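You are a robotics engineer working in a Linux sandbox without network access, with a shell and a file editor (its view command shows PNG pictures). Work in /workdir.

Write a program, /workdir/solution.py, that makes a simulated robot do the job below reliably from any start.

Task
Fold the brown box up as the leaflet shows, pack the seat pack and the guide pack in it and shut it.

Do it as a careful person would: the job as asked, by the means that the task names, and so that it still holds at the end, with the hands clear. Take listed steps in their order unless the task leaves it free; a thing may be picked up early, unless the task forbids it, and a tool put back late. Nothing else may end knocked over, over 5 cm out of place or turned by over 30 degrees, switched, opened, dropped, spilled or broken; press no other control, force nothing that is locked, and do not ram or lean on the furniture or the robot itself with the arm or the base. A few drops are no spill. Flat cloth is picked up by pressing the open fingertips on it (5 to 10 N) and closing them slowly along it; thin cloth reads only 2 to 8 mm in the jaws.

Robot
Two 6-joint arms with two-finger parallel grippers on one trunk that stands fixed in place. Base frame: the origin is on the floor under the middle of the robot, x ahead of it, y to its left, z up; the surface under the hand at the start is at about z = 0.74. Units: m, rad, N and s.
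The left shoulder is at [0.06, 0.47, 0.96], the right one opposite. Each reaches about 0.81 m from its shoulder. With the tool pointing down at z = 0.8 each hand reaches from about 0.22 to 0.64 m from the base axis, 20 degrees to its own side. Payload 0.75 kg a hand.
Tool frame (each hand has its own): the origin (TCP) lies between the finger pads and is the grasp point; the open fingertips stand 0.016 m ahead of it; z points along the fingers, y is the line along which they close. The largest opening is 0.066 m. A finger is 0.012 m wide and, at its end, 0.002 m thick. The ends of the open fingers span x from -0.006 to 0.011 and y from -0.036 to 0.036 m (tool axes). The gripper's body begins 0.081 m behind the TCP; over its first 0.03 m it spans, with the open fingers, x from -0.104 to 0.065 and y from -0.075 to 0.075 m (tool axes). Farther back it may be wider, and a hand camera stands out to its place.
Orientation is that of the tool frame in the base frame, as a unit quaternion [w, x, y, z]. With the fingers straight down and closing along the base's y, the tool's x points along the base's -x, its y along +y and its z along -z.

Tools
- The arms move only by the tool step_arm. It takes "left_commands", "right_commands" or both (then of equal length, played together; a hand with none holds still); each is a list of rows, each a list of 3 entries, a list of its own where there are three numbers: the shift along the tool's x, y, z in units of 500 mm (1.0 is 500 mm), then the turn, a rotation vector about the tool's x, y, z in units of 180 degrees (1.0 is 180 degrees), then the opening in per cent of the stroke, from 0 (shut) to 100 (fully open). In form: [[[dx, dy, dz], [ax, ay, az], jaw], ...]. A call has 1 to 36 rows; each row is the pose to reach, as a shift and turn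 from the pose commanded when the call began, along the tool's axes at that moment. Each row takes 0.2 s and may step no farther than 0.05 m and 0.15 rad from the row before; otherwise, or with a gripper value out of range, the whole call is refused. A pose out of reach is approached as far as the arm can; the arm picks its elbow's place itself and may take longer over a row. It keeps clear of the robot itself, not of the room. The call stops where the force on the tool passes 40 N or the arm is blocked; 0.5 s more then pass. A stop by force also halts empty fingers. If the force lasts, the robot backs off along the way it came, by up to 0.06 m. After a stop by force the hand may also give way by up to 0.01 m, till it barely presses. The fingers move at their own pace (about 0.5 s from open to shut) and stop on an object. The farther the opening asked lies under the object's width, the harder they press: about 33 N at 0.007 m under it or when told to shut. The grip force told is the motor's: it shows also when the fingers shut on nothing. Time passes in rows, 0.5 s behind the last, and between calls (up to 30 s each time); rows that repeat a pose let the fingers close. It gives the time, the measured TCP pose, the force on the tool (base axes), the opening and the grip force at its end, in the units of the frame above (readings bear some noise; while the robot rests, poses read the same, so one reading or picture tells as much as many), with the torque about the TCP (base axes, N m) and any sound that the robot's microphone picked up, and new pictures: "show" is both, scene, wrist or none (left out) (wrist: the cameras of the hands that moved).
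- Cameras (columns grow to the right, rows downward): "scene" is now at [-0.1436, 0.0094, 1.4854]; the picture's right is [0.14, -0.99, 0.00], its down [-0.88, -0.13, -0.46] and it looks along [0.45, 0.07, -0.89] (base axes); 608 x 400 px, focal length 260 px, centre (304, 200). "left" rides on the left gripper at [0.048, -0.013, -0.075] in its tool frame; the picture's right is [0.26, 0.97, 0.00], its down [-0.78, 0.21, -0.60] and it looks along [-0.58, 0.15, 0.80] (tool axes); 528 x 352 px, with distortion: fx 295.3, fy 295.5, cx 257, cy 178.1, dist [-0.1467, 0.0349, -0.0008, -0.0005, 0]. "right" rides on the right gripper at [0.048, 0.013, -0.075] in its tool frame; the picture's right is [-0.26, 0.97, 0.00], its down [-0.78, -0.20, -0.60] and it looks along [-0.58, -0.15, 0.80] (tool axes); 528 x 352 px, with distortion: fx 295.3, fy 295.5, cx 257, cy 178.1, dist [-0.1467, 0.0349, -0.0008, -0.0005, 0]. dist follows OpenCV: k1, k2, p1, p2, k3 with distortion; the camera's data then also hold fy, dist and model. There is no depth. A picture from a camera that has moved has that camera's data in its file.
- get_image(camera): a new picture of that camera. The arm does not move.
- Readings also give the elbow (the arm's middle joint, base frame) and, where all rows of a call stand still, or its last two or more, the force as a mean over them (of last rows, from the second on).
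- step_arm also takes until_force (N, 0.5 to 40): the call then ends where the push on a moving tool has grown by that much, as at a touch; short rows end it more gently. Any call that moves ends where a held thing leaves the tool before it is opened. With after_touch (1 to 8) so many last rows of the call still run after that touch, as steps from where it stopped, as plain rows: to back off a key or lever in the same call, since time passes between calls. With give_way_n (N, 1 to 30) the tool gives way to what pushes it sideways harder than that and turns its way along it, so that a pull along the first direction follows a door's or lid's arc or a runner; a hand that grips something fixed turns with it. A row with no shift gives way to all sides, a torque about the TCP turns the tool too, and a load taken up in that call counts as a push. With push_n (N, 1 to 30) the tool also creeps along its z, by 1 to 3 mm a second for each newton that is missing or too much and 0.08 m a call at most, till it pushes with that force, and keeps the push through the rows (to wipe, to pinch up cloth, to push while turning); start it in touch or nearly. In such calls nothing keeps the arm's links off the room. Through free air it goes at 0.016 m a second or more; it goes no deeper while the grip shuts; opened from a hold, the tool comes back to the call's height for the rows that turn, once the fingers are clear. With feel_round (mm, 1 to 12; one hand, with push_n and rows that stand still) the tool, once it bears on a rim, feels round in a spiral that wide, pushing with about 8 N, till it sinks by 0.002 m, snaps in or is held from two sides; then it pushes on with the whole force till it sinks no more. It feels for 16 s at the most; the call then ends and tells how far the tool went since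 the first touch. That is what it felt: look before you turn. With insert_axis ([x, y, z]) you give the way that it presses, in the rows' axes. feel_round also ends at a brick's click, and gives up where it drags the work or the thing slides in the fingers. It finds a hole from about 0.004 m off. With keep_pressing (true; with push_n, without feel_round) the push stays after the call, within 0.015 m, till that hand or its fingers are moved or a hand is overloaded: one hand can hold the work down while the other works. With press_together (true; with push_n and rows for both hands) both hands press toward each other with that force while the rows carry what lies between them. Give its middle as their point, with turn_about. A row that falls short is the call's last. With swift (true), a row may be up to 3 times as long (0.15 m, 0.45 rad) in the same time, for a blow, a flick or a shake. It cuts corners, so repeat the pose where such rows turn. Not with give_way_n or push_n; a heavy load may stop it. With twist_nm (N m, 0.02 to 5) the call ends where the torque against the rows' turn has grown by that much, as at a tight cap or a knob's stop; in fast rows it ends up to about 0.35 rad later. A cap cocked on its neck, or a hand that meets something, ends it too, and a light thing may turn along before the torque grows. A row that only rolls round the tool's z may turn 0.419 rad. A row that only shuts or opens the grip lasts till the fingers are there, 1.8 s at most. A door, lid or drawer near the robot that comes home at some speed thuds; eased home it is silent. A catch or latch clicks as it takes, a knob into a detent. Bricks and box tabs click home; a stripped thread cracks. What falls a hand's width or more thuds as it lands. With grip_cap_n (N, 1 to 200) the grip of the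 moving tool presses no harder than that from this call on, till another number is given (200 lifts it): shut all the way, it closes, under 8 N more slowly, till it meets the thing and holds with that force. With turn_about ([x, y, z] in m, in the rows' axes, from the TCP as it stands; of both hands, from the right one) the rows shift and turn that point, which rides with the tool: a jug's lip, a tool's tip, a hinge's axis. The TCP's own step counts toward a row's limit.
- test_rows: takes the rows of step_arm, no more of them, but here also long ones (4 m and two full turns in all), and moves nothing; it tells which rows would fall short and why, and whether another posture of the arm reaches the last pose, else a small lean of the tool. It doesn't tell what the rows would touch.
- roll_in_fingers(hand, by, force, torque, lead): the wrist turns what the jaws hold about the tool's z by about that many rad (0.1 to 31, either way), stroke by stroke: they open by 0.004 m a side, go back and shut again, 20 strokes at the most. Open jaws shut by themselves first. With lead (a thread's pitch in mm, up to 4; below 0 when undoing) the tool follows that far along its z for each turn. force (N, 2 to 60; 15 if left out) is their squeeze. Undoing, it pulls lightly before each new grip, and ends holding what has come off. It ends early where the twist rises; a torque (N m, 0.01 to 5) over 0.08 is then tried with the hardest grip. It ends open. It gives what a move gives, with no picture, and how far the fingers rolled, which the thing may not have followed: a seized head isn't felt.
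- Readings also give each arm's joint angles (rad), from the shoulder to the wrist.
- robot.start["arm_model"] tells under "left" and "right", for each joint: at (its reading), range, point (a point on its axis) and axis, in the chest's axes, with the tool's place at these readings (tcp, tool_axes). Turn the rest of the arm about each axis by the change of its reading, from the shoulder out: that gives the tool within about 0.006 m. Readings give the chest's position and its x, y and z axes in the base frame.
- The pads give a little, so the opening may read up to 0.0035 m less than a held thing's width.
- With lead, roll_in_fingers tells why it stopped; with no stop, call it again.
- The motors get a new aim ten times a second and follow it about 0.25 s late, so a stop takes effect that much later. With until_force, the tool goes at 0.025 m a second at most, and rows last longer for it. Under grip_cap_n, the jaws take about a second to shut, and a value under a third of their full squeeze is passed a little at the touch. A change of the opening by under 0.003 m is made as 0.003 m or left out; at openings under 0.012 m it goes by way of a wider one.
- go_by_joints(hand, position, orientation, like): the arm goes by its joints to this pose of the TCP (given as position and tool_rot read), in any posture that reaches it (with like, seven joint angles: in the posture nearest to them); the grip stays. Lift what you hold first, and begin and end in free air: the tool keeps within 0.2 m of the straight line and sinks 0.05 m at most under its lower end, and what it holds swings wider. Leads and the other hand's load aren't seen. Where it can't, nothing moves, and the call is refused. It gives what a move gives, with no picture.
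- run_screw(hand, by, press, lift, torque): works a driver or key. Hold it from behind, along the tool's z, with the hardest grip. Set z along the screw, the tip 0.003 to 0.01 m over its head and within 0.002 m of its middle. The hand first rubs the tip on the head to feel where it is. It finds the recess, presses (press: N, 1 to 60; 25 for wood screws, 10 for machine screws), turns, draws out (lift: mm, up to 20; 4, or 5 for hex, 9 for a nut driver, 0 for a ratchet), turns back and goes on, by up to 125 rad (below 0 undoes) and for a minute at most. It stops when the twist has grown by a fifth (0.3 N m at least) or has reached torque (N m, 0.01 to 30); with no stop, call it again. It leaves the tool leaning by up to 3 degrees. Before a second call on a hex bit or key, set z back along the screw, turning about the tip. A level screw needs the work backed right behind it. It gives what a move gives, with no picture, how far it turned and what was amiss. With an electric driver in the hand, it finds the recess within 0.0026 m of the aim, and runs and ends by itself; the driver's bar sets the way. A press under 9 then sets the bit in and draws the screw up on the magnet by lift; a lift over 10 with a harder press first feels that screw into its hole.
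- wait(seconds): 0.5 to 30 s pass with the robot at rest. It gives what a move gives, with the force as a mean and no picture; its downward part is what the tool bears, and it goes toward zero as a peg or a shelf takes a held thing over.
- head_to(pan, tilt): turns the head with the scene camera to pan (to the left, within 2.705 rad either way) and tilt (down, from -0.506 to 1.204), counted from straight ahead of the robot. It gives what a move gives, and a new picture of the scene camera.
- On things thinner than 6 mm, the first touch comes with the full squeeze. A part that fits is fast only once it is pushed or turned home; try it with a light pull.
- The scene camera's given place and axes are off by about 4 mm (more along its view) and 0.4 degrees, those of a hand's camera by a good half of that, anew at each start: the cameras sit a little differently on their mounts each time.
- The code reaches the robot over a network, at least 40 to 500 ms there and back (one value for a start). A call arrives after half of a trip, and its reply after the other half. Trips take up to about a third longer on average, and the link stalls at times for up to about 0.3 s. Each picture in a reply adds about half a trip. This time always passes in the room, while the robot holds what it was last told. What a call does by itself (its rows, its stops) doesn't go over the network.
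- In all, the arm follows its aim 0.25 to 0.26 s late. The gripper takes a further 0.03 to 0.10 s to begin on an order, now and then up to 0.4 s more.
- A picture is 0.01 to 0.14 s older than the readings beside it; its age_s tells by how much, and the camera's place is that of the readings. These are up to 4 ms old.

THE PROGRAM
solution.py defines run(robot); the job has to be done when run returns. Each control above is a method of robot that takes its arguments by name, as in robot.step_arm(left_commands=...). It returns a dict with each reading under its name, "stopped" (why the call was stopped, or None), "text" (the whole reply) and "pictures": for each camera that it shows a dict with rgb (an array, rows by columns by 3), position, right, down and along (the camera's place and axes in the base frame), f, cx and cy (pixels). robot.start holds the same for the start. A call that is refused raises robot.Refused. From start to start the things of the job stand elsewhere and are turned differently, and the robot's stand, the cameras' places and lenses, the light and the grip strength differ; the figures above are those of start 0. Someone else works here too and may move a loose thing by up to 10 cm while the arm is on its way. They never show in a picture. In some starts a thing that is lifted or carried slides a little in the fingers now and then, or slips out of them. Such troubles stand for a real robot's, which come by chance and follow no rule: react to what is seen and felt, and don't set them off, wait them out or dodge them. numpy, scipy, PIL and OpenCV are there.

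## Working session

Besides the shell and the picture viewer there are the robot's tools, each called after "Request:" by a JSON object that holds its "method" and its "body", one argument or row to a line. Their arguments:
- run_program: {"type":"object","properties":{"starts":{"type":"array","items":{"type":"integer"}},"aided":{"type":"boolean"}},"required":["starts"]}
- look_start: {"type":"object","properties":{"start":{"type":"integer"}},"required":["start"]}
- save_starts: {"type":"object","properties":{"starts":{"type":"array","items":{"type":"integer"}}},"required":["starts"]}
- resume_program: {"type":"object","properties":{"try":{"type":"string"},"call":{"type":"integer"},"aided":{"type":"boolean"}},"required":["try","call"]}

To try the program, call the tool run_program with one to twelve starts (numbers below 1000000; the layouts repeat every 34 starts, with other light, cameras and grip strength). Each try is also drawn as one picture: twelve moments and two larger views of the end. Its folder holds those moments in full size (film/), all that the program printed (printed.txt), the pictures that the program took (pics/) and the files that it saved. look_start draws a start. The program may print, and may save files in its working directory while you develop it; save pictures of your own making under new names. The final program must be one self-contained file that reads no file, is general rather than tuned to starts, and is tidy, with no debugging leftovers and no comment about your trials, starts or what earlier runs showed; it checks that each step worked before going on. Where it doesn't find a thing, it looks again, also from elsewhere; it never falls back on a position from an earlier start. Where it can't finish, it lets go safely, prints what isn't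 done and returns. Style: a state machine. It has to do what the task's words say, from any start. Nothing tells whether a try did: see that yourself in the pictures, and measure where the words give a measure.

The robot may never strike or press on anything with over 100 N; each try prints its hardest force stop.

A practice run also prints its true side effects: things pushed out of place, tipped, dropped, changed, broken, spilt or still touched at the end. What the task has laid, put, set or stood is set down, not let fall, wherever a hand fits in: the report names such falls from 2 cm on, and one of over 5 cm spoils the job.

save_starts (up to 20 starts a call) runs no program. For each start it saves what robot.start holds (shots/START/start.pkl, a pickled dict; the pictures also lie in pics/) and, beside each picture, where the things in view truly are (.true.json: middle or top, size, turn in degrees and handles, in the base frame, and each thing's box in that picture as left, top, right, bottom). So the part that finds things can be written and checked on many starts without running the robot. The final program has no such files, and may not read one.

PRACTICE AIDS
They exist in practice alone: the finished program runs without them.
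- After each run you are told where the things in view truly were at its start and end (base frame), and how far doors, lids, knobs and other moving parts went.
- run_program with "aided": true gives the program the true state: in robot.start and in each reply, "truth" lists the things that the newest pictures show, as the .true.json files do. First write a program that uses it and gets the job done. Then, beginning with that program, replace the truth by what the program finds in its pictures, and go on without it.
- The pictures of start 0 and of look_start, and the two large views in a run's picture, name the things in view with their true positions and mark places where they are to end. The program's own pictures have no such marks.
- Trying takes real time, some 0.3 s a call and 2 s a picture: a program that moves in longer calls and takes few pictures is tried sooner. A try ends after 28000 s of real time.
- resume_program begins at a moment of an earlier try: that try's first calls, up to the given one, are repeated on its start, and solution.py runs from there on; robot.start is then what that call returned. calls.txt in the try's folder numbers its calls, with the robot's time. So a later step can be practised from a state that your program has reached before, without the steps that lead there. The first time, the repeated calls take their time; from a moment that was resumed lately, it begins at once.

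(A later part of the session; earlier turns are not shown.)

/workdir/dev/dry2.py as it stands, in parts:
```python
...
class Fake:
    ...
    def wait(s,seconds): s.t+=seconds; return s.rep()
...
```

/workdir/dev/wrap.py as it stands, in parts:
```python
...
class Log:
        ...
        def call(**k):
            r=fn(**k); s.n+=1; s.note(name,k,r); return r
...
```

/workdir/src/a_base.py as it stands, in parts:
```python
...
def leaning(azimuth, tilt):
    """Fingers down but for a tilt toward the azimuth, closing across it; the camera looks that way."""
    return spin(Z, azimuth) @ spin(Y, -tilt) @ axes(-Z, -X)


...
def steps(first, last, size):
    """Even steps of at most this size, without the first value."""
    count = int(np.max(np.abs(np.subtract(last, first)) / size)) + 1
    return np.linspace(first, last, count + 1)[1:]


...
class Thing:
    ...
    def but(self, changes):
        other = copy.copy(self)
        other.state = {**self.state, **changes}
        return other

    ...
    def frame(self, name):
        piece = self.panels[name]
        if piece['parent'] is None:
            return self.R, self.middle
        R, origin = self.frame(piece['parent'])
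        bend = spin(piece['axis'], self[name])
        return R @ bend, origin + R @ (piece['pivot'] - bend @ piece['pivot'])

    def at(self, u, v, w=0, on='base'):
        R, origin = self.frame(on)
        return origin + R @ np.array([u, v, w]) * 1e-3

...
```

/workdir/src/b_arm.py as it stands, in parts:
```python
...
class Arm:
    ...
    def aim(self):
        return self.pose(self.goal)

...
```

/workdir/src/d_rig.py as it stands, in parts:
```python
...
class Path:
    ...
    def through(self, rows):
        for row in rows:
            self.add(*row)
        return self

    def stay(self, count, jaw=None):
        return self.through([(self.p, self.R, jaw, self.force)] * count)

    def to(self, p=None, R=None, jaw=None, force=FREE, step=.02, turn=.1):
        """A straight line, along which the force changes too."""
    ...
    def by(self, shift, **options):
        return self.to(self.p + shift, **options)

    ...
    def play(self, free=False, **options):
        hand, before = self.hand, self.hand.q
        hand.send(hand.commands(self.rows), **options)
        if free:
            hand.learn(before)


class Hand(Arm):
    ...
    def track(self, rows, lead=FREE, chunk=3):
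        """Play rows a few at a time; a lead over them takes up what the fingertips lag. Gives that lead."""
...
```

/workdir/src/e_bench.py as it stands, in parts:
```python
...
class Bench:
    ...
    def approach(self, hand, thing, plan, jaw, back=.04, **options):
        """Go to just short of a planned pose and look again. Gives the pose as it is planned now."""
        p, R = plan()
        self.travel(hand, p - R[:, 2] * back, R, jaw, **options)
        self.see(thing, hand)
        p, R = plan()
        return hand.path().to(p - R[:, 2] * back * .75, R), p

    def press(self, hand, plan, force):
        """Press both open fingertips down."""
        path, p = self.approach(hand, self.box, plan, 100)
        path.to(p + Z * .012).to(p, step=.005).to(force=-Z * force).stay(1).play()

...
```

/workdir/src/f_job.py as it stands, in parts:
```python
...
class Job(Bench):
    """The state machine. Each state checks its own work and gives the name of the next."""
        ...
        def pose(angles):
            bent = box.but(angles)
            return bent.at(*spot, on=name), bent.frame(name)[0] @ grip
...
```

Request:
{"method": "resume_program", "body": {
  "try": "056_start0",
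  "call": 397,
  "aided": true
}}

```text
start 0: the program ran to its end; ended at 1062 s after 21 calls; force stops 0; side effects: none; picture: runs/057_start0/film.png
truly, at the start (base frame, m): brown box middle [0.401, -0.208, 0.741], turned 135.0 degrees; seat pack middle [0.349, 0.057, 0.752], turned -95.0 degrees; brown box inside top [0.4, -0.209, 0.743], turned 135.0 degrees; guide pack middle [0.487, 0.136, 0.75], turned -49.0 degrees; brown box back wall middle [0.335, -0.274, 0.741], turned to -0.0 degrees (shut 90.0, open 0.0); brown box left back ear middle [0.409, -0.346, 0.741], turned to 0.0 degrees (shut 90.0, open 0.0); brown box lid middle [0.273, -0.336, 0.741], turned to 0.0 degrees (shut 90.0, open 0.0); brown box left side middle [0.474, -0.281, 0.741], turned to 0.0 degrees (shut 90.0, open 0.0); brown box left lid wing middle [0.337, -0.404, 0.741], turned to 0.0 degrees (shut 90.0, open 0.0); brown box right back ear middle [0.263, -0.201, 0.741], turned to 0.0 degrees (shut 90.0, open 0.0); brown box right side middle [0.329, -0.135, 0.741], turned to 0.0 degrees (shut 90.0, open 0.0); brown box right lid wing middle [0.205, -0.272, 0.741], turned to 0.0 degrees (shut 90.0, open 0.0); brown box front wall middle [0.467, -0.142, 0.741], turned to -0.0 degrees (shut 90.0, open 0.0); brown box lid flap middle [0.214, -0.395, 0.741], turned to 0.0 degrees (shut 90.0, open 0.0); brown box left front ear middle [0.542, -0.214, 0.741], turned to -0.0 degrees (shut 90.0, open 0.0); brown box wall top middle [0.485, -0.124, 0.741], turned to -0.0 degrees (shut 90.0, open 0.0)
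truly, at the end (base frame, m): brown box middle [0.37, 0.038, 0.741], turned 167.0 degrees; seat pack middle [0.345, 0.25, 0.752], turned -91.0 degrees; brown box inside top [0.37, 0.037, 0.743], turned 167.0 degrees; guide pack middle [0.483, 0.247, 0.75], turned -92.0 degrees; brown box inner wall middle [0.388, 0.115, 0.788], turned to 69.9 degrees (shut 90.0, open 0.0); brown box wall top middle [0.392, 0.135, 0.778], turned to 42.8 degrees (shut 90.0, open 0.0); brown box right front ear middle [0.331, 0.119, 0.765], turned to 87.2 degrees (shut 90.0, open 0.0); brown box front wall middle [0.389, 0.122, 0.758], turned to 49.9 degrees (shut 90.0, open 0.0); brown box right side middle [0.289, 0.057, 0.763], turned to 85.1 degrees (shut 90.0, open 0.0); brown box left front ear middle [0.441, 0.094, 0.766], turned to 87.2 degrees (shut 90.0, open 0.0); brown box left side middle [0.452, 0.02, 0.763], turned to 83.7 degrees (shut 90.0, open 0.0); brown box left back ear middle [0.414, -0.042, 0.765], turned to 87.6 degrees (shut 90.0, open 0.0); brown box back wall middle [0.351, -0.05, 0.751], turned to 26.2 degrees (shut 90.0, open 0.0); brown box lid middle [0.332, -0.134, 0.768], turned to -20.2 degrees (shut 90.0, open 0.0); brown box left lid wing middle [0.411, -0.152, 0.783], turned to 76.7 degrees (shut 90.0, open 0.0); brown box right lid wing middle [0.241, -0.116, 0.768], turned to 0.3 degrees (shut 90.0, open 0.0)
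truly, parts that move: brown box back wall turns from 90 (shut) to 0 (open) degrees: -0 at the start, -0.9 to 84.6 on the way, 26.2 at the end; brown box left back ear turns from 90 (shut) to 0 (open) degrees: 0 at the start, 0 to 88.1 on the way, 87.6 at the end; brown box lid turns from 90 (shut) to 0 (open) degrees: 0 at the start, -37.4 to 3 on the way, -20.2 at the end; brown box left side turns from 90 (shut) to 0 (open) degrees: 0 at the start, 0 to 92.3 on the way, 83.7 at the end; brown box left lid wing turns from 90 (shut) to 0 (open) degrees: 0 at the start, -1.9 to 129.7 on the way, 76.7 at the end; brown box right back ear turns from 90 (shut) to 0 (open) degrees: 0 at the start, 0 to 89.3 on the way, 87.4 at the end; brown box right side turns from 90 (shut) to 0 (open) degrees: 0 at the start, 0 to 92.3 on the way, 85.1 at the end; brown box right lid wing turns from 90 (shut) to 0 (open) degrees: 0 at the start, 0 to 0.3 on the way, 0.3 at the end
```

```bash
cd /workdir; cut -c1-175 runs/057_start0/out.txt
```

```text
    pressed back 26.2 lid -20.2 flap 0.0 wing+ 76.7 wing- 0.0 side+ 83.7 side- 85.1 top 42.8 inner 69.9 front 49.9
  m 400 exp l[56.1 278.6 60.4] e[56 146 -5] F[85 -197 -209] w66.0 box[370 38 -12] front 50 top 43 inner 70 back 26 lid -20 side+ 84 side- 85 fe+ 87 fe- 87 be+ 88 be- 87 wing+ 
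    front off back 26.2 lid -20.2 flap 0.0 wing+ 76.7 wing- 0.3 side+ 83.7 side- 85.1 top 42.8 inner 69.9 front 49.9
  m 403 exp r[-5.7 42.3 30.0] e[-3 -1 -10] F[1 1 -7] w66.0  
    lifted 10 back 26.2 lid -20.2 flap 0.0 wing+ 76.7 wing- 0.3 side+ 83.7 side- 85.1 top 42.8 inner 69.9 front 49.9
    lifted 10 back 26.2 lid -20.2 flap 0.0 wing+ 76.7 wing- 0.3 side+ 83.7 side- 85.1 top 42.8 inner 69.9 front 49.9
    lifted 10 back 26.2 lid -20.2 flap 0.0 wing+ 76.7 wing- 0.3 side+ 83.7 side- 85.1 top 42.8 inner 69.9 front 49.9
    lifted 10 back 26.2 lid -20.2 flap 0.0 wing+ 76.7 wing- 0.3 side+ 83.7 side- 85.1 top 42.8 inner 69.9 front 49.9
  m 412 exp r[-6.3 42.3 69.5] e[-3 -1 -10] F[3 5 -10] w66.0  
    lifted 50 back 26.2 lid -20.2 flap 0.0 wing+ 76.7 wing- 0.3 side+ 83.7 side- 85.1 top 42.8 inner 69.9 front 49.9
    lifted 50 back 26.2 lid -20.2 flap 0.0 wing+ 76.7 wing- 0.3 side+ 83.7 side- 85.1 top 42.8 inner 69.9 front 49.9
    lifted 50 back 26.2 lid -20.2 flap 0.0 wing+ 76.7 wing- 0.3 side+ 83.7 side- 85.1 top 42.8 inner 69.9 front 49.9
## end 418 t 1061 real 52   [-0.1 -0.4 -0.1 -0.7 -0.1 -1.6] [0.7 -0.0 -0.1 -0.8 -2.8 -4.3]
```

```bash
cd /workdir; head -5 runs/057_start0/calls.txt | cut -c1-200; wc -l runs/057_start0/calls.txt runs/056_start0/calls.txt; for n in 224 225 247 270 284 291 304 349 397; do grep -E "^ *$n\b" runs/056_start0/calls.txt | cut -c1-120;  grep -E "^ *$n\b" runs/057_start0/calls.txt | cut -c1-120; done; cat runs/057_start0/printed.txt | head
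```

```text
1 2.1 s go_by_joints
2 3.7 s go_by_joints
3 4.0 s get_image
4 4.7 s get_image
5 5.2 s get_image
  418 runs/057_start0/calls.txt
  424 runs/056_start0/calls.txt
  842 total
224 551.6 s step_arm
224 551.6 s step_arm
225 557.2 s step_arm
225 557.2 s step_arm
247 601.6 s get_image
247 601.6 s get_image
270 645.7 s step_arm
270 645.7 s step_arm
284 667.1 s step_arm
284 667.1 s step_arm
291 687.7 s get_image
291 687.7 s get_image
304 731.6 s get_image
304 731.5 s get_image
349 876.6 s step_arm
349 876.2 s step_arm
397 975.6 s step_arm
397 975.6 s step_arm
```

View /workdir/runs/057_start0/film.png

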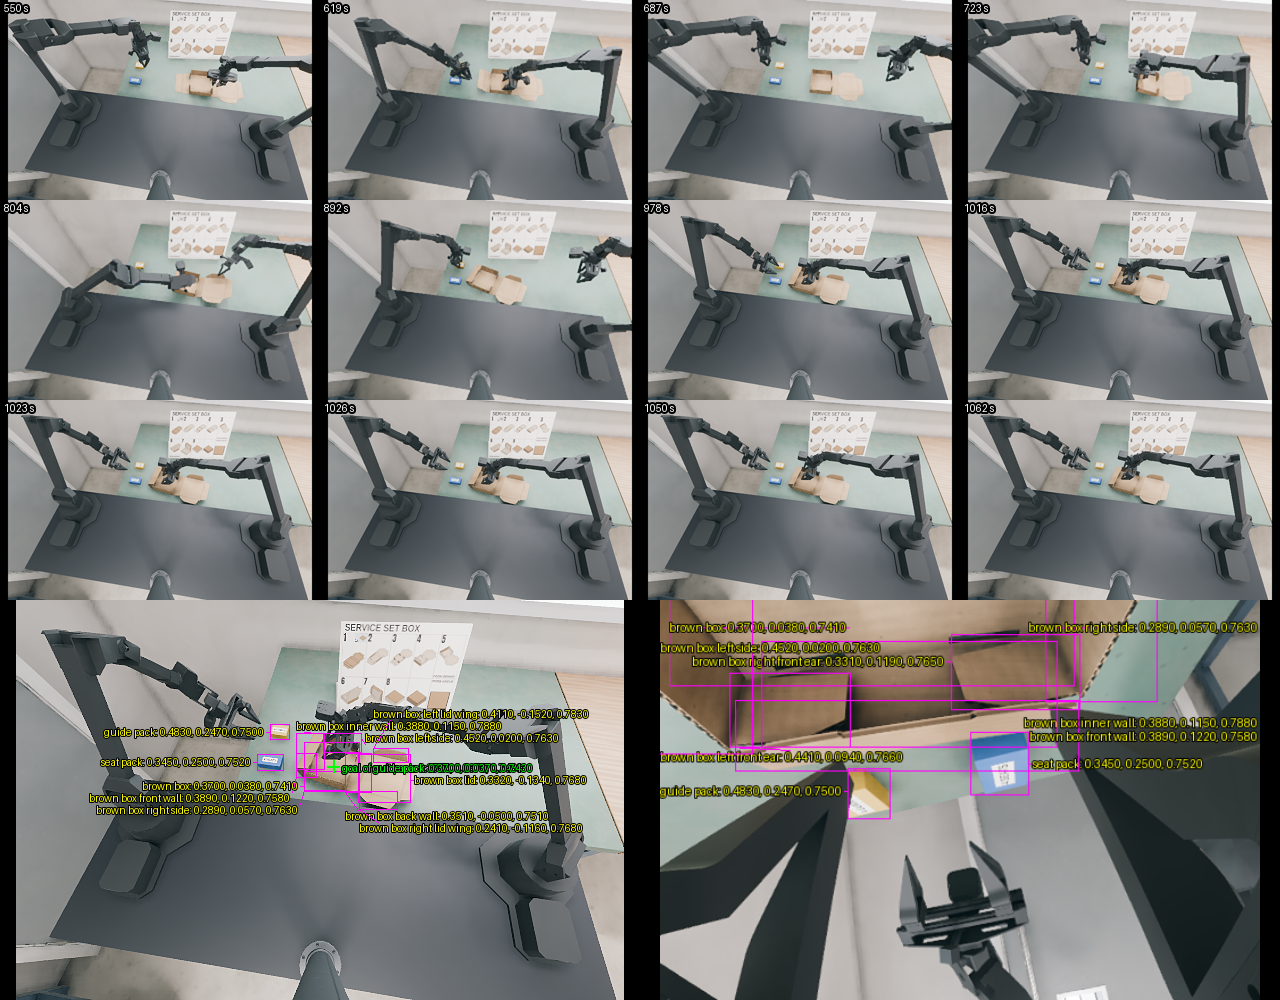

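```bash
cd /workdir; ls runs/057_start0/film; diff <(cut -d' ' -f1,2,4- runs/056_start0/calls.txt) <(cut -d' ' -f1,2,4- runs/057_start0/calls.txt) | grep '^[<>]' | awk '{k=$2; a[k]=a[k]" "$3" "$4} END{for(k in a) print k,a[k]}' | sort -n | head -40 | tr '\n' ';'; python3 - <<'E'
from PIL import Image
import glob
f=sorted(glob.glob('/workdir/runs/057_start0/film/*'))
ims=[Image.open(x) for x in f[2:6]]; print(ims[0].size)
W,H=ims[0].size
c=[i.crop((int(W*.35),int(H*.2),int(W*.8),int(H*.6))).resize((640,375),Image.LANCZOS) for i in ims]
o=Image.new('RGB',(1280,750))
for k,i in enumerate(c): o.paste(i,(k%2*640,k//2*375))
o.save('/tmp/a.png')
E
```

```text
00_550s.png
01_619s.png
02_687s.png
03_723s.png
04_804s.png
05_892s.png
06_978s.png
07_1016s.png
08_1023s.png
09_1026s.png
10_1050s.png
11_1062s.png
300  723.6 step_arm 723.5 step_arm;301  730.4 step_arm 730.3 step_arm;302  730.6 get_image 730.5 get_image;303  731.1 get_image 731.0 get_image;304  731.6 get_image 731.5 get_image;305  738.7 step_arm 738.6 step_arm;306  738.9 get_image 738.8 get_image;307  739.4 get_image 739.3 get_image;308  743.0 step_arm 742.9 step_arm;309  745.1 step_arm 745.0 step_arm;310  750.3 step_arm 750.2 step_arm;311  750.6 get_image 750.5 get_image;312  751.0 get_image 750.9 get_image;313  756.7 step_arm 756.6 step_arm;314  762.5 step_arm 762.4 step_arm;315  773.3 wait 773.2 wait;316  776.0 step_arm 775.9 step_arm;317  779.3 step_arm 779.2 step_arm;318  782.0 step_arm 781.9 step_arm;319  782.2 get_image 782.1 get_image;320  782.7 get_image 782.6 get_image;321  783.1 get_image 783.0 get_image;322  786.7 step_arm 786.6 step_arm;323  792.3 step_arm 792.2 step_arm;324  792.6 get_image 792.5 get_image;326  798.3 step_arm 798.2 step_arm;327  803.9 step_arm 803.8 step_arm;328  814.7 wait 814.6 wait;329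  817.3 step_arm 817.2 step_arm;330  820.7 step_arm 820.6 step_arm;331  826.3 step_arm 826.0 step_arm;332  826.6 get_image 826.3 get_image;333  827.1 get_image 826.8 get_image;334  827.5 get_image 827.2 get_image;335  830.6 step_arm 830.3 step_arm;336  835.8 step_arm 835.5 step_arm;337  836.1 get_image 835.8 get_image;338  836.6 get_image 836.3 get_image;339  841.3 step_arm 840.8 step_arm;340  846.9 step_arm 846.4 step_arm;(640, 400)
```

View /tmp/a.png

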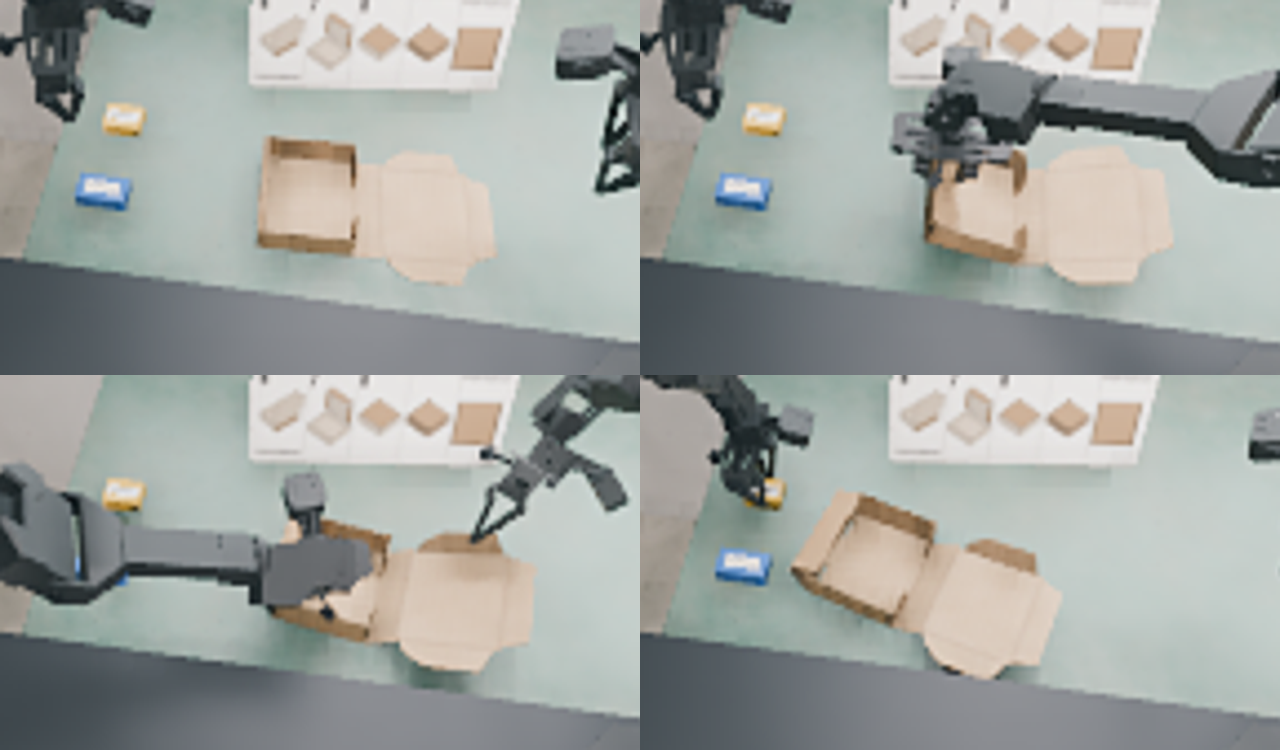

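```bash
cd /workdir; python3 dev/build.py from=056_start0:304 until=shut
```

```text
built
```

Request:
{"method": "resume_program", "body": {
  "try": "056_start0",
  "call": 304,
  "aided": true
}}

```text
start 0: the program ran to its end; ended at 929 s after 75 calls; force stops 0; side effects: none; picture: runs/058_start0/film.png
truly, at the start (base frame, m): brown box middle [0.401, -0.208, 0.741], turned 135.0 degrees; seat pack middle [0.349, 0.057, 0.752], turned -95.0 degrees; brown box inside top [0.4, -0.209, 0.743], turned 135.0 degrees; guide pack middle [0.487, 0.136, 0.75], turned -49.0 degrees; brown box back wall middle [0.335, -0.274, 0.741], turned to -0.0 degrees (shut 90.0, open 0.0); brown box left back ear middle [0.409, -0.346, 0.741], turned to 0.0 degrees (shut 90.0, open 0.0); brown box lid middle [0.273, -0.336, 0.741], turned to 0.0 degrees (shut 90.0, open 0.0); brown box left side middle [0.474, -0.281, 0.741], turned to 0.0 degrees (shut 90.0, open 0.0); brown box left lid wing middle [0.337, -0.404, 0.741], turned to 0.0 degrees (shut 90.0, open 0.0); brown box right back ear middle [0.263, -0.201, 0.741], turned to 0.0 degrees (shut 90.0, open 0.0); brown box right side middle [0.329, -0.135, 0.741], turned to 0.0 degrees (shut 90.0, open 0.0); brown box right lid wing middle [0.205, -0.272, 0.741], turned to 0.0 degrees (shut 90.0, open 0.0); brown box front wall middle [0.467, -0.142, 0.741], turned to -0.0 degrees (shut 90.0, open 0.0); brown box lid flap middle [0.214, -0.395, 0.741], turned to 0.0 degrees (shut 90.0, open 0.0); brown box left front ear middle [0.542, -0.214, 0.741], turned to -0.0 degrees (shut 90.0, open 0.0); brown box wall top middle [0.485, -0.124, 0.741], turned to -0.0 degrees (shut 90.0, open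 0.0)
truly, at the end (base frame, m): brown box middle [0.367, 0.027, 0.741], turned -180.0 degrees; seat pack middle [0.336, 0.024, 0.755], turned -91.0 degrees; brown box inside top [0.367, 0.025, 0.743], turned -180.0 degrees; guide pack middle [0.396, 0.024, 0.753], turned -90.0 degrees; brown box right side middle [0.285, 0.027, 0.763], turned to 88.5 degrees (shut 90.0, open 0.0); brown box wall top middle [0.367, 0.095, 0.786], turned to 72.5 degrees (shut 90.0, open 0.0); brown box right back ear middle [0.309, -0.043, 0.763], turned to 86.9 degrees (shut 90.0, open 0.0); brown box inner wall middle [0.367, 0.091, 0.765], turned to 106.2 degrees (shut 90.0, open 0.0); brown box right front ear middle [0.312, 0.095, 0.764], turned to 89.6 degrees (shut 90.0, open 0.0); brown box back wall middle [0.367, -0.064, 0.751], turned to 26.0 degrees (shut 90.0, open 0.0); brown box left back ear middle [0.424, -0.043, 0.764], turned to 87.0 degrees (shut 90.0, open 0.0); brown box left side middle [0.449, 0.027, 0.763], turned to 88.5 degrees (shut 90.0, open 0.0); brown box right lid wing middle [0.289, -0.139, 0.805], turned to 85.8 degrees (shut 90.0, open 0.0); brown box lid middle [0.367, -0.144, 0.789], turned to -0.2 degrees (shut 90.0, open 0.0); brown box left lid wing middle [0.445, -0.139, 0.805], turned to 85.5 degrees (shut 90.0, open 0.0); brown box lid flap middle [0.367, -0.197, 0.834], turned to 84.8 degrees (shut 90.0, open 0.0)
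truly, parts that move: brown box back wall turns from 90 (shut) to 0 (open) degrees: -0 at the start, -0.9 to 84.2 on the way, 26 at the end; brown box left back ear turns from 90 (shut) to 0 (open) degrees: 0 at the start, 0 to 89 on the way, 87 at the end; brown box lid turns from 90 (shut) to 0 (open) degrees: 0 at the start, -2.7 to 2.1 on the way, -0.2 at the end; brown box left side turns from 90 (shut) to 0 (open) degrees: 0 at the start, 0 to 88.7 on the way, 88.5 at the end; brown box left lid wing turns from 90 (shut) to 0 (open) degrees: 0 at the start, -0.1 to 144.6 on the way, 85.5 at the end; brown box right back ear turns from 90 (shut) to 0 (open) degrees: 0 at the start, 0 to 89 on the way, 86.9 at the end; brown box right side turns from 90 (shut) to 0 (open) degrees: 0 at the start, 0 to 88.7 on the way, 88.5 at the end; brown box right lid wing turns from 90 (shut) to 0 (open) degrees: 0 at the start, -0.3 to 145 on the way, 85.8 at the end
```

```bash
cd /workdir; cut -c1-190 runs/058_start0/out.txt | head -30
```

```text
## 304 fold_lid t 732 real 0 box[376 -113 -1] front 90 top 75 inner 104 back 38 fe+ 90 fe- 90 be+ 87 be- 87 
  m 305 grip.approach l[-51.1 70.2 57.3] e[-1 2 -2] F[1 -2 2] w33.0 side+ 89 side- 89 
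 v 307 grip.approach brown sl ok 0.98/234 s1 moved[-0 1 -0] err[7.9 2.6 0.6] top 81/75 side+ 83/89 fe+ 86/90 fe- 86/90 |  
  m 308 clamp.grip l[-32.1 67.2 25.7] e[-2 -1 1] F[3 -3 -2] w8.3 box[377 -117 -1] inner 106 
  m 309 fold_lid.steer l[-19.6 91.0 25.8] e[-2 -2 1] F[1 1 -6] w8.3 box[378 -97 -11]  
  m 310 grip.approach r[142.3 -257.8 142.9] e[1 -2 -1] F[1 0 0] w30.9  
 v 312 grip.approach brown sr ok 0.95/324 s4 moved[0 -3 -0] err[7.3 2.4 0.5] top 80/74 side+ 83/89 fe+ 86/90 fe- 86/90 |  
  m 313 crease.grip r[103.2 -188.1 87.9] e[0 -0 -3] F[-1 1 0] w1.9 box[378 -96 -11]  
  m 314 fold_lid.crease r[56.1 -135.7 132.7] e[1 -1 -2] F[-1 -0 3] w1.9 back 56 lid 2 flap -8 wing+ 144 
  m 316 fold_lid.crease r[77.8 -171.0 111.4] e[-1 1 0] F[-2 -4 7] w1.9 back 37 lid -0 flap -1 wing+ 86 
  m 317 crease.release r[82.0 -217.2 193.8] e[0 -1 -1] F[-0 -1 1] w20.7  
  m 318 fold_lid.watch r[13.5 -323.7 199.3] e[0 -1 1] F[1 0 -8] w66.0  
 v 321 fold_lid brown slr ok 0.96/352 s4 moved[-0 2 0] err[7.5 2.1 0.8] top 80/74 side+ 84/89 fe+ 86/90 fe- 86/90 |  
  m 322 fold_lid.steer l[-62.8 47.3 25.6] e[-0 0 1] F[-1 0 -4] w8.3 box[379 -92 19]  
  m 323 grip.approach r[-140.6 -261.8 141.0] e[1 -2 1] F[1 0 -0] w30.9  
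 v 325 grip.approach brown sr ok 0.82/297 s3 moved[-2 -1 -0] err[6.9 2.5 0.7] top 80/74 side+ 84/89 fe+ 86/90 fe- 86/90 |  
  m 326 crease.grip r[-101.6 -190.2 87.0] e[1 -1 -2] F[1 1 -1] w1.9  
  m 327 fold_lid.crease r[-55.8 -169.3 111.9] e[-0 -2 -1] F[-0 -0 3] w1.9 back 44 flap -15 wing- 144 
  m 329 fold_lid.crease r[-77.9 -174.7 109.1] e[1 -1 -0] F[0 -1 5] w1.9 back 39 lid -3 flap -1 wing- 86 
  m 330 crease.release r[-82.0 -220.8 191.3] e[-1 -0 -1] F[-2 -2 4] w20.7  
  m 331 fold_lid.watch r[-152.3 -284.6 199.1] e[0 0 1] F[-0 -0 -7] w66.0  
 v 334 fold_lid brown slr ok 0.92/380 s5 moved[1 -0 1] err[8.1 2.8 1.0] top 80/74 side+ 84/89 fe+ 85/90 fe- 86/90 |  
  m 335 fold_lid.steer l[-17.5 59.4 25.4] e[-3 -0 1] F[1 1 -3] w8.3 box[375 -114 -1]  
  m 336 grip.approach r[0.0 -268.3 147.7] e[0 -0 1] F[0 -1 1] w30.8  
 v 338 grip.approach brown sr ok 0.99/304 s4 moved[0 1 -0] err[7.8 2.9 0.9] top 80/74 side+ 84/89 fe+ 85/90 fe- 86/90 |  
  m 339 crease.grip r[0.4 -227.6 115.6] e[0 -0 -2] F[0 2 -1] w1.9  
  m 340 fold_lid.crease r[0.3 -227.0 43.9] e[0 -1 -1] F[-0 3 4] w1.9 back 13 lid -1 flap 143 
  m 342 fold_lid.crease r[0.3 -200.1 122.5] e[0 1 -0] F[1 -1 -5] w1.9 box[375 -111 -2] flap 85 
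  m 343 crease.release r[-1.4 -173.6 164.3] e[-1 1 -1] F[-1 1 3] w20.7  
  m 344 fold_lid.watch r[-40.8 -320.2 198.7] e[-1 0 0] F[1 -0 -3] w66.0 back 27 
```

```bash
cd /workdir; cat > /tmp/x.py <<'E'

def tell(self,tag,n=1,dt=2):
    for i in range(n):
        self.rig.wait(dt); r=self.rig.call('get_image',camera='scene'); b=self.rig.robot.tb
        print('   ',tag,' '.join('%s %.1f'%(k,b[k]) for k in ('back','lid','flap','wing+','wing-','side+','side-','top','inner','front')))
def exp(self):
        front, back, box = self.left, self.right, self.box
        def lid(wall, angle, radius=115):
            bent = box.but({'back': wall, 'lid': angle})
            R = box.R @ leaning(90, 90 - np.interp(wall + angle, [20, 60, 90, 180], [22, 15, 15, 55]))
            return bent.at(0, -114.5 - radius, -1.5 - 5.5 * abs(bent.frame('lid')[0][:, 2] @ R[:, 0]), 'lid'), R
        self.press(front, lambda: (box.at(0, 64.6, 49.4), box.R @ leaning(90, -45)), 12)
        path, p = self.approach(back, box, lambda: lid(box['back'] - 5, 0, 125), 100)
        path.to(p).through(lid(wall, 0, np.interp(wall, [box['back'], 60], [125, 115])) for wall in steps(box['back'], 90, 4.5))
        path.through(lid(90, angle) for angle in steps(0, 62, 3)).play()
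        front.path().to(*front.pose()).to(box.at(0, 80, 56), step=.005).play()
        back.path().through(lid(90, angle) for angle in steps(62, 72, 2)).play()
        front.track([(box.at(0, v, 55), front.aim()[1]) for v in (74, 70, 66, 63, 61, 61)], chunk=2)
        back.path().through(lid(90, angle) for angle in steps(72, 80, 1.5)).play()
        front.path().to(box.at(0, 82, 55), step=.008).to(box.at(0, 82, 30)).to(box.at(0, 77, 30)).play()
        back.path().through(lid(90, angle) for angle in steps(80, 94, 1.5)).stay(3).play()
        tell(self,'pressed',1,1)
        front.path().by(box.R@Y*.02,step=.005).back(.05).play()
        tell(self,'front off',1,30)
        back.path().to(*back.pose()).by(Z*.01,step=.003).play()
        tell(self,'lifted 10',4,2)
        back.path().by(Z*.04,step=.01).play()
        tell(self,'lifted 50',3,10)
        return 'done'
Job.exp=exp
E
python3 dev/build.py from=058_start0:379 state=exp extra=/tmp/x.py
```

```text
built
```

Request:
{"method": "resume_program", "body": {
  "try": "058_start0",
  "call": 379,
  "aided": true
}}

```text
start 0: the program ran to its end; ended at 1060 s after 39 calls; force stops 0; side effects: none; picture: runs/059_start0/film.png
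truly, at the start (base frame, m): brown box middle [0.401, -0.208, 0.741], turned 135.0 degrees; seat pack middle [0.349, 0.057, 0.752], turned -95.0 degrees; brown box inside top [0.4, -0.209, 0.743], turned 135.0 degrees; guide pack middle [0.487, 0.136, 0.75], turned -49.0 degrees; brown box back wall middle [0.335, -0.274, 0.741], turned to -0.0 degrees (shut 90.0, open 0.0); brown box left back ear middle [0.409, -0.346, 0.741], turned to 0.0 degrees (shut 90.0, open 0.0); brown box lid middle [0.273, -0.336, 0.741], turned to 0.0 degrees (shut 90.0, open 0.0); brown box left side middle [0.474, -0.281, 0.741], turned to 0.0 degrees (shut 90.0, open 0.0); brown box left lid wing middle [0.337, -0.404, 0.741], turned to 0.0 degrees (shut 90.0, open 0.0); brown box right back ear middle [0.263, -0.201, 0.741], turned to 0.0 degrees (shut 90.0, open 0.0); brown box right side middle [0.329, -0.135, 0.741], turned to 0.0 degrees (shut 90.0, open 0.0); brown box right lid wing middle [0.205, -0.272, 0.741], turned to 0.0 degrees (shut 90.0, open 0.0); brown box front wall middle [0.467, -0.142, 0.741], turned to -0.0 degrees (shut 90.0, open 0.0); brown box lid flap middle [0.214, -0.395, 0.741], turned to 0.0 degrees (shut 90.0, open 0.0); brown box left front ear middle [0.542, -0.214, 0.741], turned to -0.0 degrees (shut 90.0, open 0.0); brown box wall top middle [0.485, -0.124, 0.741], turned to -0.0 degrees (shut 90.0, open 0.0)
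truly, at the end (base frame, m): brown box middle [0.367, 0.026, 0.741], turned 180.0 degrees; seat pack middle [0.336, 0.024, 0.755], turned -91.0 degrees; brown box inside top [0.367, 0.024, 0.743], turned 180.0 degrees; guide pack middle [0.396, 0.023, 0.753], turned -91.0 degrees; brown box wall top middle [0.367, 0.094, 0.786], turned to 72.5 degrees (shut 90.0, open 0.0); brown box lid middle [0.367, 0.02, 0.784], turned to 92.1 degrees (shut 90.0, open 0.0); brown box lid flap middle [0.367, 0.086, 0.766], turned to 87.8 degrees (shut 90.0, open 0.0); brown box front wall middle [0.367, 0.097, 0.763], turned to 89.7 degrees (shut 90.0, open 0.0); brown box inner wall middle [0.367, 0.09, 0.765], turned to 106.1 degrees (shut 90.0, open 0.0); brown box left lid wing middle [0.444, 0.022, 0.768], turned to 87.5 degrees (shut 90.0, open 0.0); brown box left side middle [0.448, 0.025, 0.763], turned to 89.6 degrees (shut 90.0, open 0.0); brown box right side middle [0.285, 0.026, 0.763], turned to 89.6 degrees (shut 90.0, open 0.0); brown box right back ear middle [0.309, -0.042, 0.763], turned to 89.4 degrees (shut 90.0, open 0.0); leaflet middle [0.712, -0.148, 0.873], turned -84.0 degrees
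truly, parts that move: brown box back wall turns from 90 (shut) to 0 (open) degrees: -0 at the start, -0 to 90.8 on the way, 88.5 at the end; brown box left back ear turns from 90 (shut) to 0 (open) degrees: 0 at the start, 0 to 87.2 on the way, 87 at the end; brown box lid turns from 90 (shut) to 0 (open) degrees: 0 at the start, -2.7 to 92.2 on the way, 92.1 at the end; brown box left side turns from 90 (shut) to 0 (open) degrees: 0 at the start, 0 to 89.6 on the way, 89.6 at the end; brown box left lid wing turns from 90 (shut) to 0 (open) degrees: 0 at the start, -0.1 to 144.6 on the way, 87.5 at the end; brown box right back ear turns from 90 (shut) to 0 (open) degrees: 0 at the start, 0 to 94.3 on the way, 89.4 at the end; brown box right side turns from 90 (shut) to 0 (open) degrees: 0 at the start, 0 to 89.6 on the way, 89.6 at the end; brown box right lid wing turns from 90 (shut) to 0 (open) degrees: 0 at the start, -0.3 to 145 on the way, 87.5 at the end
```

```bash
cd /workdir; cut -c1-150 runs/059_start0/out.txt | grep -v "^ v"
```

```text
  m 381 press.approach l[-0.7 94.0 76.2] e[-1 1 -1] F[2 -4 -4] w65.6 box[367 27 0] front 90 top 72 inner 106 back 26 flap 85 side+ 88 side- 88 fe- 90 
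  m 384 exp.press l[2.0 63.6 52.3] e[2 -1 3] F[1 -1 -10] w65.6  
  m 385 exp.approach r[1.1 -266.7 71.5] e[1 0 0] F[1 2 -1] w66.0  
  m 389 exp r[0.8 27.0 97.1] e[1 -1 -3] F[0 3 -8] w66.0 back 91 lid 62 be- 90 
  m 390 exp l[-0.9 79.4 54.0] e[-1 -1 -2] F[-2 5 6] w65.6  
  m 391 exp r[0.6 35.4 78.8] e[1 -1 -3] F[-0 2 -1] w66.0 lid 73 
  m 392 exp l[2.3 70.1 55.1] e[2 0 0] F[2 -5 -5] w65.6 flap 89 
  m 393 exp l[0.3 64.6 54.4] e[2 2 -1] F[2 -6 -6] w65.6 flap 103 
  m 394 exp l[0.2 61.4 54.5] e[2 2 -1] F[1 -5 -6] w65.6 flap 110 
  m 395 exp r[1.1 39.3 65.3] e[1 -2 -2] F[-0 2 -5] w66.0 back 86 lid 85 flap 106 
  m 396 exp l[1.9 76.8 30.2] e[2 -0 0] F[2 -3 -2] w65.6 box[366 25 -0] flap 91 
  m 397 exp r[0.1 45.2 42.5] e[0 2 3] F[1 3 -2] w65.8 back 91 lid 92 flap 88 be- 94 wing+ 88 wing- 88 
    pressed back 90.7 lid 92.1 flap 88.3 wing+ 87.5 wing- 87.5 side+ 89.6 side- 89.6 top 72.5 inner 106.1 front 89.7
  m 400 exp l[-0.6 130.8 64.0] e[-0 -2 -1] F[-2 5 4] w65.6  
    front off back 90.8 lid 92.1 flap 88.3 wing+ 87.5 wing- 87.5 side+ 89.6 side- 89.6 top 72.5 inner 106.1 front 89.7
  m 403 exp r[-0.3 45.4 48.1] e[-1 -1 -4] F[-0 0 1] w66.0 back 88 be- 89 
    lifted 10 back 88.5 lid 92.1 flap 87.8 wing+ 87.5 wing- 87.5 side+ 89.6 side- 89.6 top 72.5 inner 106.1 front 89.7
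    lifted 10 back 88.5 lid 92.1 flap 87.8 wing+ 87.5 wing- 87.5 side+ 89.6 side- 89.6 top 72.5 inner 106.1 front 89.7
    lifted 10 back 88.5 lid 92.1 flap 87.8 wing+ 87.5 wing- 87.5 side+ 89.6 side- 89.6 top 72.5 inner 106.1 front 89.7
    lifted 10 back 88.5 lid 92.1 flap 87.8 wing+ 87.5 wing- 87.5 side+ 89.6 side- 89.6 top 72.5 inner 106.1 front 89.7
  m 412 exp r[-0.7 46.1 86.9] e[-1 -0 -6] F[-1 -3 4] w66.0  
    lifted 50 back 88.5 lid 92.1 flap 87.8 wing+ 87.5 wing- 87.5 side+ 89.6 side- 89.6 top 72.5 inner 106.1 front 89.7
    lifted 50 back 88.5 lid 92.1 flap 87.8 wing+ 87.5 wing- 87.5 side+ 89.6 side- 89.6 top 72.5 inner 106.1 front 89.7
    lifted 50 back 88.5 lid 92.1 flap 87.8 wing+ 87.5 wing- 87.5 side+ 89.6 side- 89.6 top 72.5 inner 106.1 front 89.7
## end 418 t 1059 real 229   [-0.1 -0.4 -0.1 -0.7 -0.0 -1.6] [0.7 -0.0 -0.1 -0.8 -2.9 -4.3]
```

```bash
cd /workdir; cat > /tmp/t.py <<'E'

def tell(self,tag,n=1,dt=2):
    for i in range(n):
        self.rig.wait(dt); r=self.rig.call('get_image',camera='scene'); b=self.rig.robot.tb
        print('   ',tag,' '.join('%s %.1f'%(k,b[k]) for k in ('back','lid','flap','wing+','wing-','side+','side-','top','inner','front')))
E
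cat /tmp/t.py - > /tmp/x.py <<'E'
def exp(self):
        front, back, box = self.left, self.right, self.box
        def lid(wall, angle, radius=115):
            bent = box.but({'back': wall, 'lid': angle})
            R = box.R @ leaning(90, 90 - np.interp(wall + angle, [20, 60, 90, 180], [22, 15, 15, 55]))
            return bent.at(0, -114.5 - radius, -1.5 - 5.5 * abs(bent.frame('lid')[0][:, 2] @ R[:, 0]), 'lid'), R
        front.path().by(box.R@Y*.02,step=.005).back(.05).play()
        for top in (86,88,90,92,94):
            back.path().through(lid(90, angle) for angle in steps(78, top, 3)).stay(2).play()
            back.path().through(lid(90, angle) for angle in steps(top,76, 3)).play()
            tell(self,'after %d'%top,2,2)
        return 'done'
Job.exp=exp
E
python3 dev/build.py from=059_start0:396 state=exp extra=/tmp/x.py
```

```text
built
```

Request:
{"method": "resume_program", "body": {
  "try": "059_start0",
  "call": 396,
  "aided": true
}}

```text
start 0: the program ran to its end; ended at 1025 s after 31 calls; force stops 0; side effects: none; picture: runs/060_start0/film.png
truly, at the start (base frame, m): brown box middle [0.401, -0.208, 0.741], turned 135.0 degrees; seat pack middle [0.349, 0.057, 0.752], turned -95.0 degrees; brown box inside top [0.4, -0.209, 0.743], turned 135.0 degrees; guide pack middle [0.487, 0.136, 0.75], turned -49.0 degrees; brown box back wall middle [0.335, -0.274, 0.741], turned to -0.0 degrees (shut 90.0, open 0.0); brown box left back ear middle [0.409, -0.346, 0.741], turned to 0.0 degrees (shut 90.0, open 0.0); brown box lid middle [0.273, -0.336, 0.741], turned to 0.0 degrees (shut 90.0, open 0.0); brown box left side middle [0.474, -0.281, 0.741], turned to 0.0 degrees (shut 90.0, open 0.0); brown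 box left lid wing middle [0.337, -0.404, 0.741], turned to 0.0 degrees (shut 90.0, open 0.0); brown box right back ear middle [0.263, -0.201, 0.741], turned to 0.0 degrees (shut 90.0, open 0.0); brown box right side middle [0.329, -0.135, 0.741], turned to 0.0 degrees (shut 90.0, open 0.0); brown box right lid wing middle [0.205, -0.272, 0.741], turned to 0.0 degrees (shut 90.0, open 0.0); brown box front wall middle [0.467, -0.142, 0.741], turned to -0.0 degrees (shut 90.0, open 0.0); brown box lid flap middle [0.214, -0.395, 0.741], turned to 0.0 degrees (shut 90.0, open 0.0); brown box left front ear middle [0.542, -0.214, 0.741], turned to -0.0 degrees (shut 90.0, open 0.0); brown box wall top middle [0.485, -0.124, 0.741], turned to -0.0 degrees (shut 90.0, open 0.0)
truly, at the end (base frame, m): brown box middle [0.366, 0.025, 0.741], turned 180.0 degrees; seat pack middle [0.336, 0.022, 0.755], turned -91.0 degrees; brown box inside top [0.366, 0.023, 0.743], turned 180.0 degrees; guide pack middle [0.396, 0.022, 0.753], turned -91.0 degrees; brown box lid middle [0.366, 0.017, 0.789], turned to 89.0 degrees (shut 90.0, open 0.0); brown box wall top middle [0.367, 0.093, 0.786], turned to 72.5 degrees (shut 90.0, open 0.0); brown box lid flap middle [0.367, 0.085, 0.777], turned to 89.2 degrees (shut 90.0, open 0.0); brown box inner wall middle [0.367, 0.089, 0.765], turned to 106.1 degrees (shut 90.0, open 0.0); brown box left lid wing middle [0.444, 0.021, 0.774], turned to 87.4 degrees (shut 90.0, open 0.0); brown box right lid wing middle [0.289, 0.021, 0.774], turned to 87.4 degrees (shut 90.0, open 0.0); brown box left side middle [0.448, 0.024, 0.763], turned to 89.6 degrees (shut 90.0, open 0.0); brown box right side middle [0.285, 0.025, 0.763], turned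 to 89.6 degrees (shut 90.0, open 0.0); brown box back wall middle [0.366, -0.048, 0.763], turned to 86.6 degrees (shut 90.0, open 0.0); brown box left back ear middle [0.423, -0.044, 0.763], turned to 89.3 degrees (shut 90.0, open 0.0); brown box right back ear middle [0.309, -0.044, 0.763], turned to 89.3 degrees (shut 90.0, open 0.0); leaflet middle [0.712, -0.148, 0.873], turned -84.0 degrees
truly, parts that move: brown box back wall turns from 90 (shut) to 0 (open) degrees: -0 at the start, -0 to 90.6 on the way, 86.6 at the end; brown box left back ear turns from 90 (shut) to 0 (open) degrees: 0 at the start, 0 to 92.3 on the way, 89.3 at the end; brown box lid turns from 90 (shut) to 0 (open) degrees: 0 at the start, -0.2 to 93 on the way, 89 at the end; brown box left side turns from 90 (shut) to 0 (open) degrees: 0 at the start, 0 to 89.6 on the way, 89.6 at the end; brown box left lid wing turns from 90 (shut) to 0 (open) degrees: 0 at the start, 0 to 87.5 on the way, 87.4 at the end; brown box right back ear turns from 90 (shut) to 0 (open) degrees: 0 at the start, 0 to 92.3 on the way, 89.3 at the end; brown box right side turns from 90 (shut) to 0 (open) degrees: 0 at the start, 0 to 89.6 on the way, 89.6 at the end; brown box right lid wing turns from 90 (shut) to 0 (open) degrees: 0 at the start, 0 to 87.5 on the way, 87.4 at the end
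```

```bash
cd /workdir; cut -c1-130 runs/060_start0/out.txt | grep -v "^ v"
```

```text
  m 397 exp l[-1.2 131.7 63.3] e[-1 -1 -2] F[-2 4 3] w65.6 box[366 25 -0] top 72 inner 106 back 86 lid 86 flap 91 side+ 88 side- 8
  m 398 exp r[-0.2 42.8 53.7] e[-0 -0 -2] F[-1 0 -2] w66.0 lid 90 flap 89 
  m 399 exp r[-0.4 38.1 70.6] e[-0 -1 -4] F[1 1 2] w66.0 lid 83 flap 91 
    after 86 back 86.0 lid 83.3 flap 90.8 wing+ 86.9 wing- 86.9 side+ 88.7 side- 88.7 top 72.5 inner 106.1 front 0.0
    after 86 back 86.0 lid 83.3 flap 90.8 wing+ 86.9 wing- 86.9 side+ 88.7 side- 88.7 top 72.5 inner 106.1 front 0.0
  m 404 exp r[0.6 42.4 50.1] e[1 -1 -1] F[-3 -3 3] w66.0 lid 91 flap 88 
  m 405 exp r[0.7 38.0 70.8] e[1 -1 -4] F[1 1 2] w66.0 lid 88 flap 90 
    after 88 back 86.5 lid 87.8 flap 89.9 wing+ 87.1 wing- 87.1 side+ 88.9 side- 88.9 top 72.5 inner 106.1 front 0.0
    after 88 back 86.5 lid 87.8 flap 89.9 wing+ 87.1 wing- 87.1 side+ 88.9 side- 88.9 top 72.5 inner 106.1 front 0.0
  m 410 exp r[-0.0 43.0 46.4] e[-0 -0 -1] F[0 1 -3] w65.8 back 89 lid 92 flap 88 
  m 411 exp r[0.3 38.4 70.2] e[0 -1 -4] F[2 2 1] w66.0 back 87 lid 89 
    after 90 back 86.7 lid 89.0 flap 89.3 wing+ 87.3 wing- 87.3 side+ 89.2 side- 89.2 top 72.5 inner 106.1 front 0.0
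    after 90 back 86.7 lid 89.0 flap 89.3 wing+ 87.3 wing- 87.3 side+ 89.2 side- 89.2 top 72.5 inner 106.1 front 0.0
  m 416 exp r[-1.4 43.9 43.0] e[-1 0 -1] F[0 1 -4] w65.8 back 90 lid 93 be+ 92 be- 92 
  m 417 exp r[-0.4 39.2 70.3] e[-0 0 -4] F[2 2 -0] w66.0 back 87 be+ 89 be- 89 
    after 92 back 85.9 lid 82.6 flap 90.8 wing+ 87.3 wing- 87.3 side+ 89.5 side- 89.5 top 72.5 inner 106.1 front 0.0
    after 92 back 85.8 lid 82.3 flap 90.8 wing+ 87.3 wing- 87.3 side+ 89.5 side- 89.5 top 72.5 inner 106.1 front 0.0
  m 422 exp r[0.3 44.7 42.8] e[0 1 3] F[2 5 -5] w65.8 back 90 be+ 92 be- 92 
  m 423 exp r[-0.4 37.8 69.5] e[-0 -1 -5] F[0 -0 1] w66.0 back 87 lid 89 be+ 89 be- 89 
    after 94 back 86.6 lid 89.0 flap 89.2 wing+ 87.4 wing- 87.4 side+ 89.6 side- 89.6 top 72.5 inner 106.1 front 0.0
    after 94 back 86.6 lid 89.0 flap 89.2 wing+ 87.4 wing- 87.4 side+ 89.6 side- 89.6 top 72.5 inner 106.1 front 0.0
## end 427 t 1025 real 97   [-0.1 -0.4 -0.1 -0.7 -0.0 -1.6] [0.7 -0.0 -0.1 -0.8 -2.9 -4.3]
```

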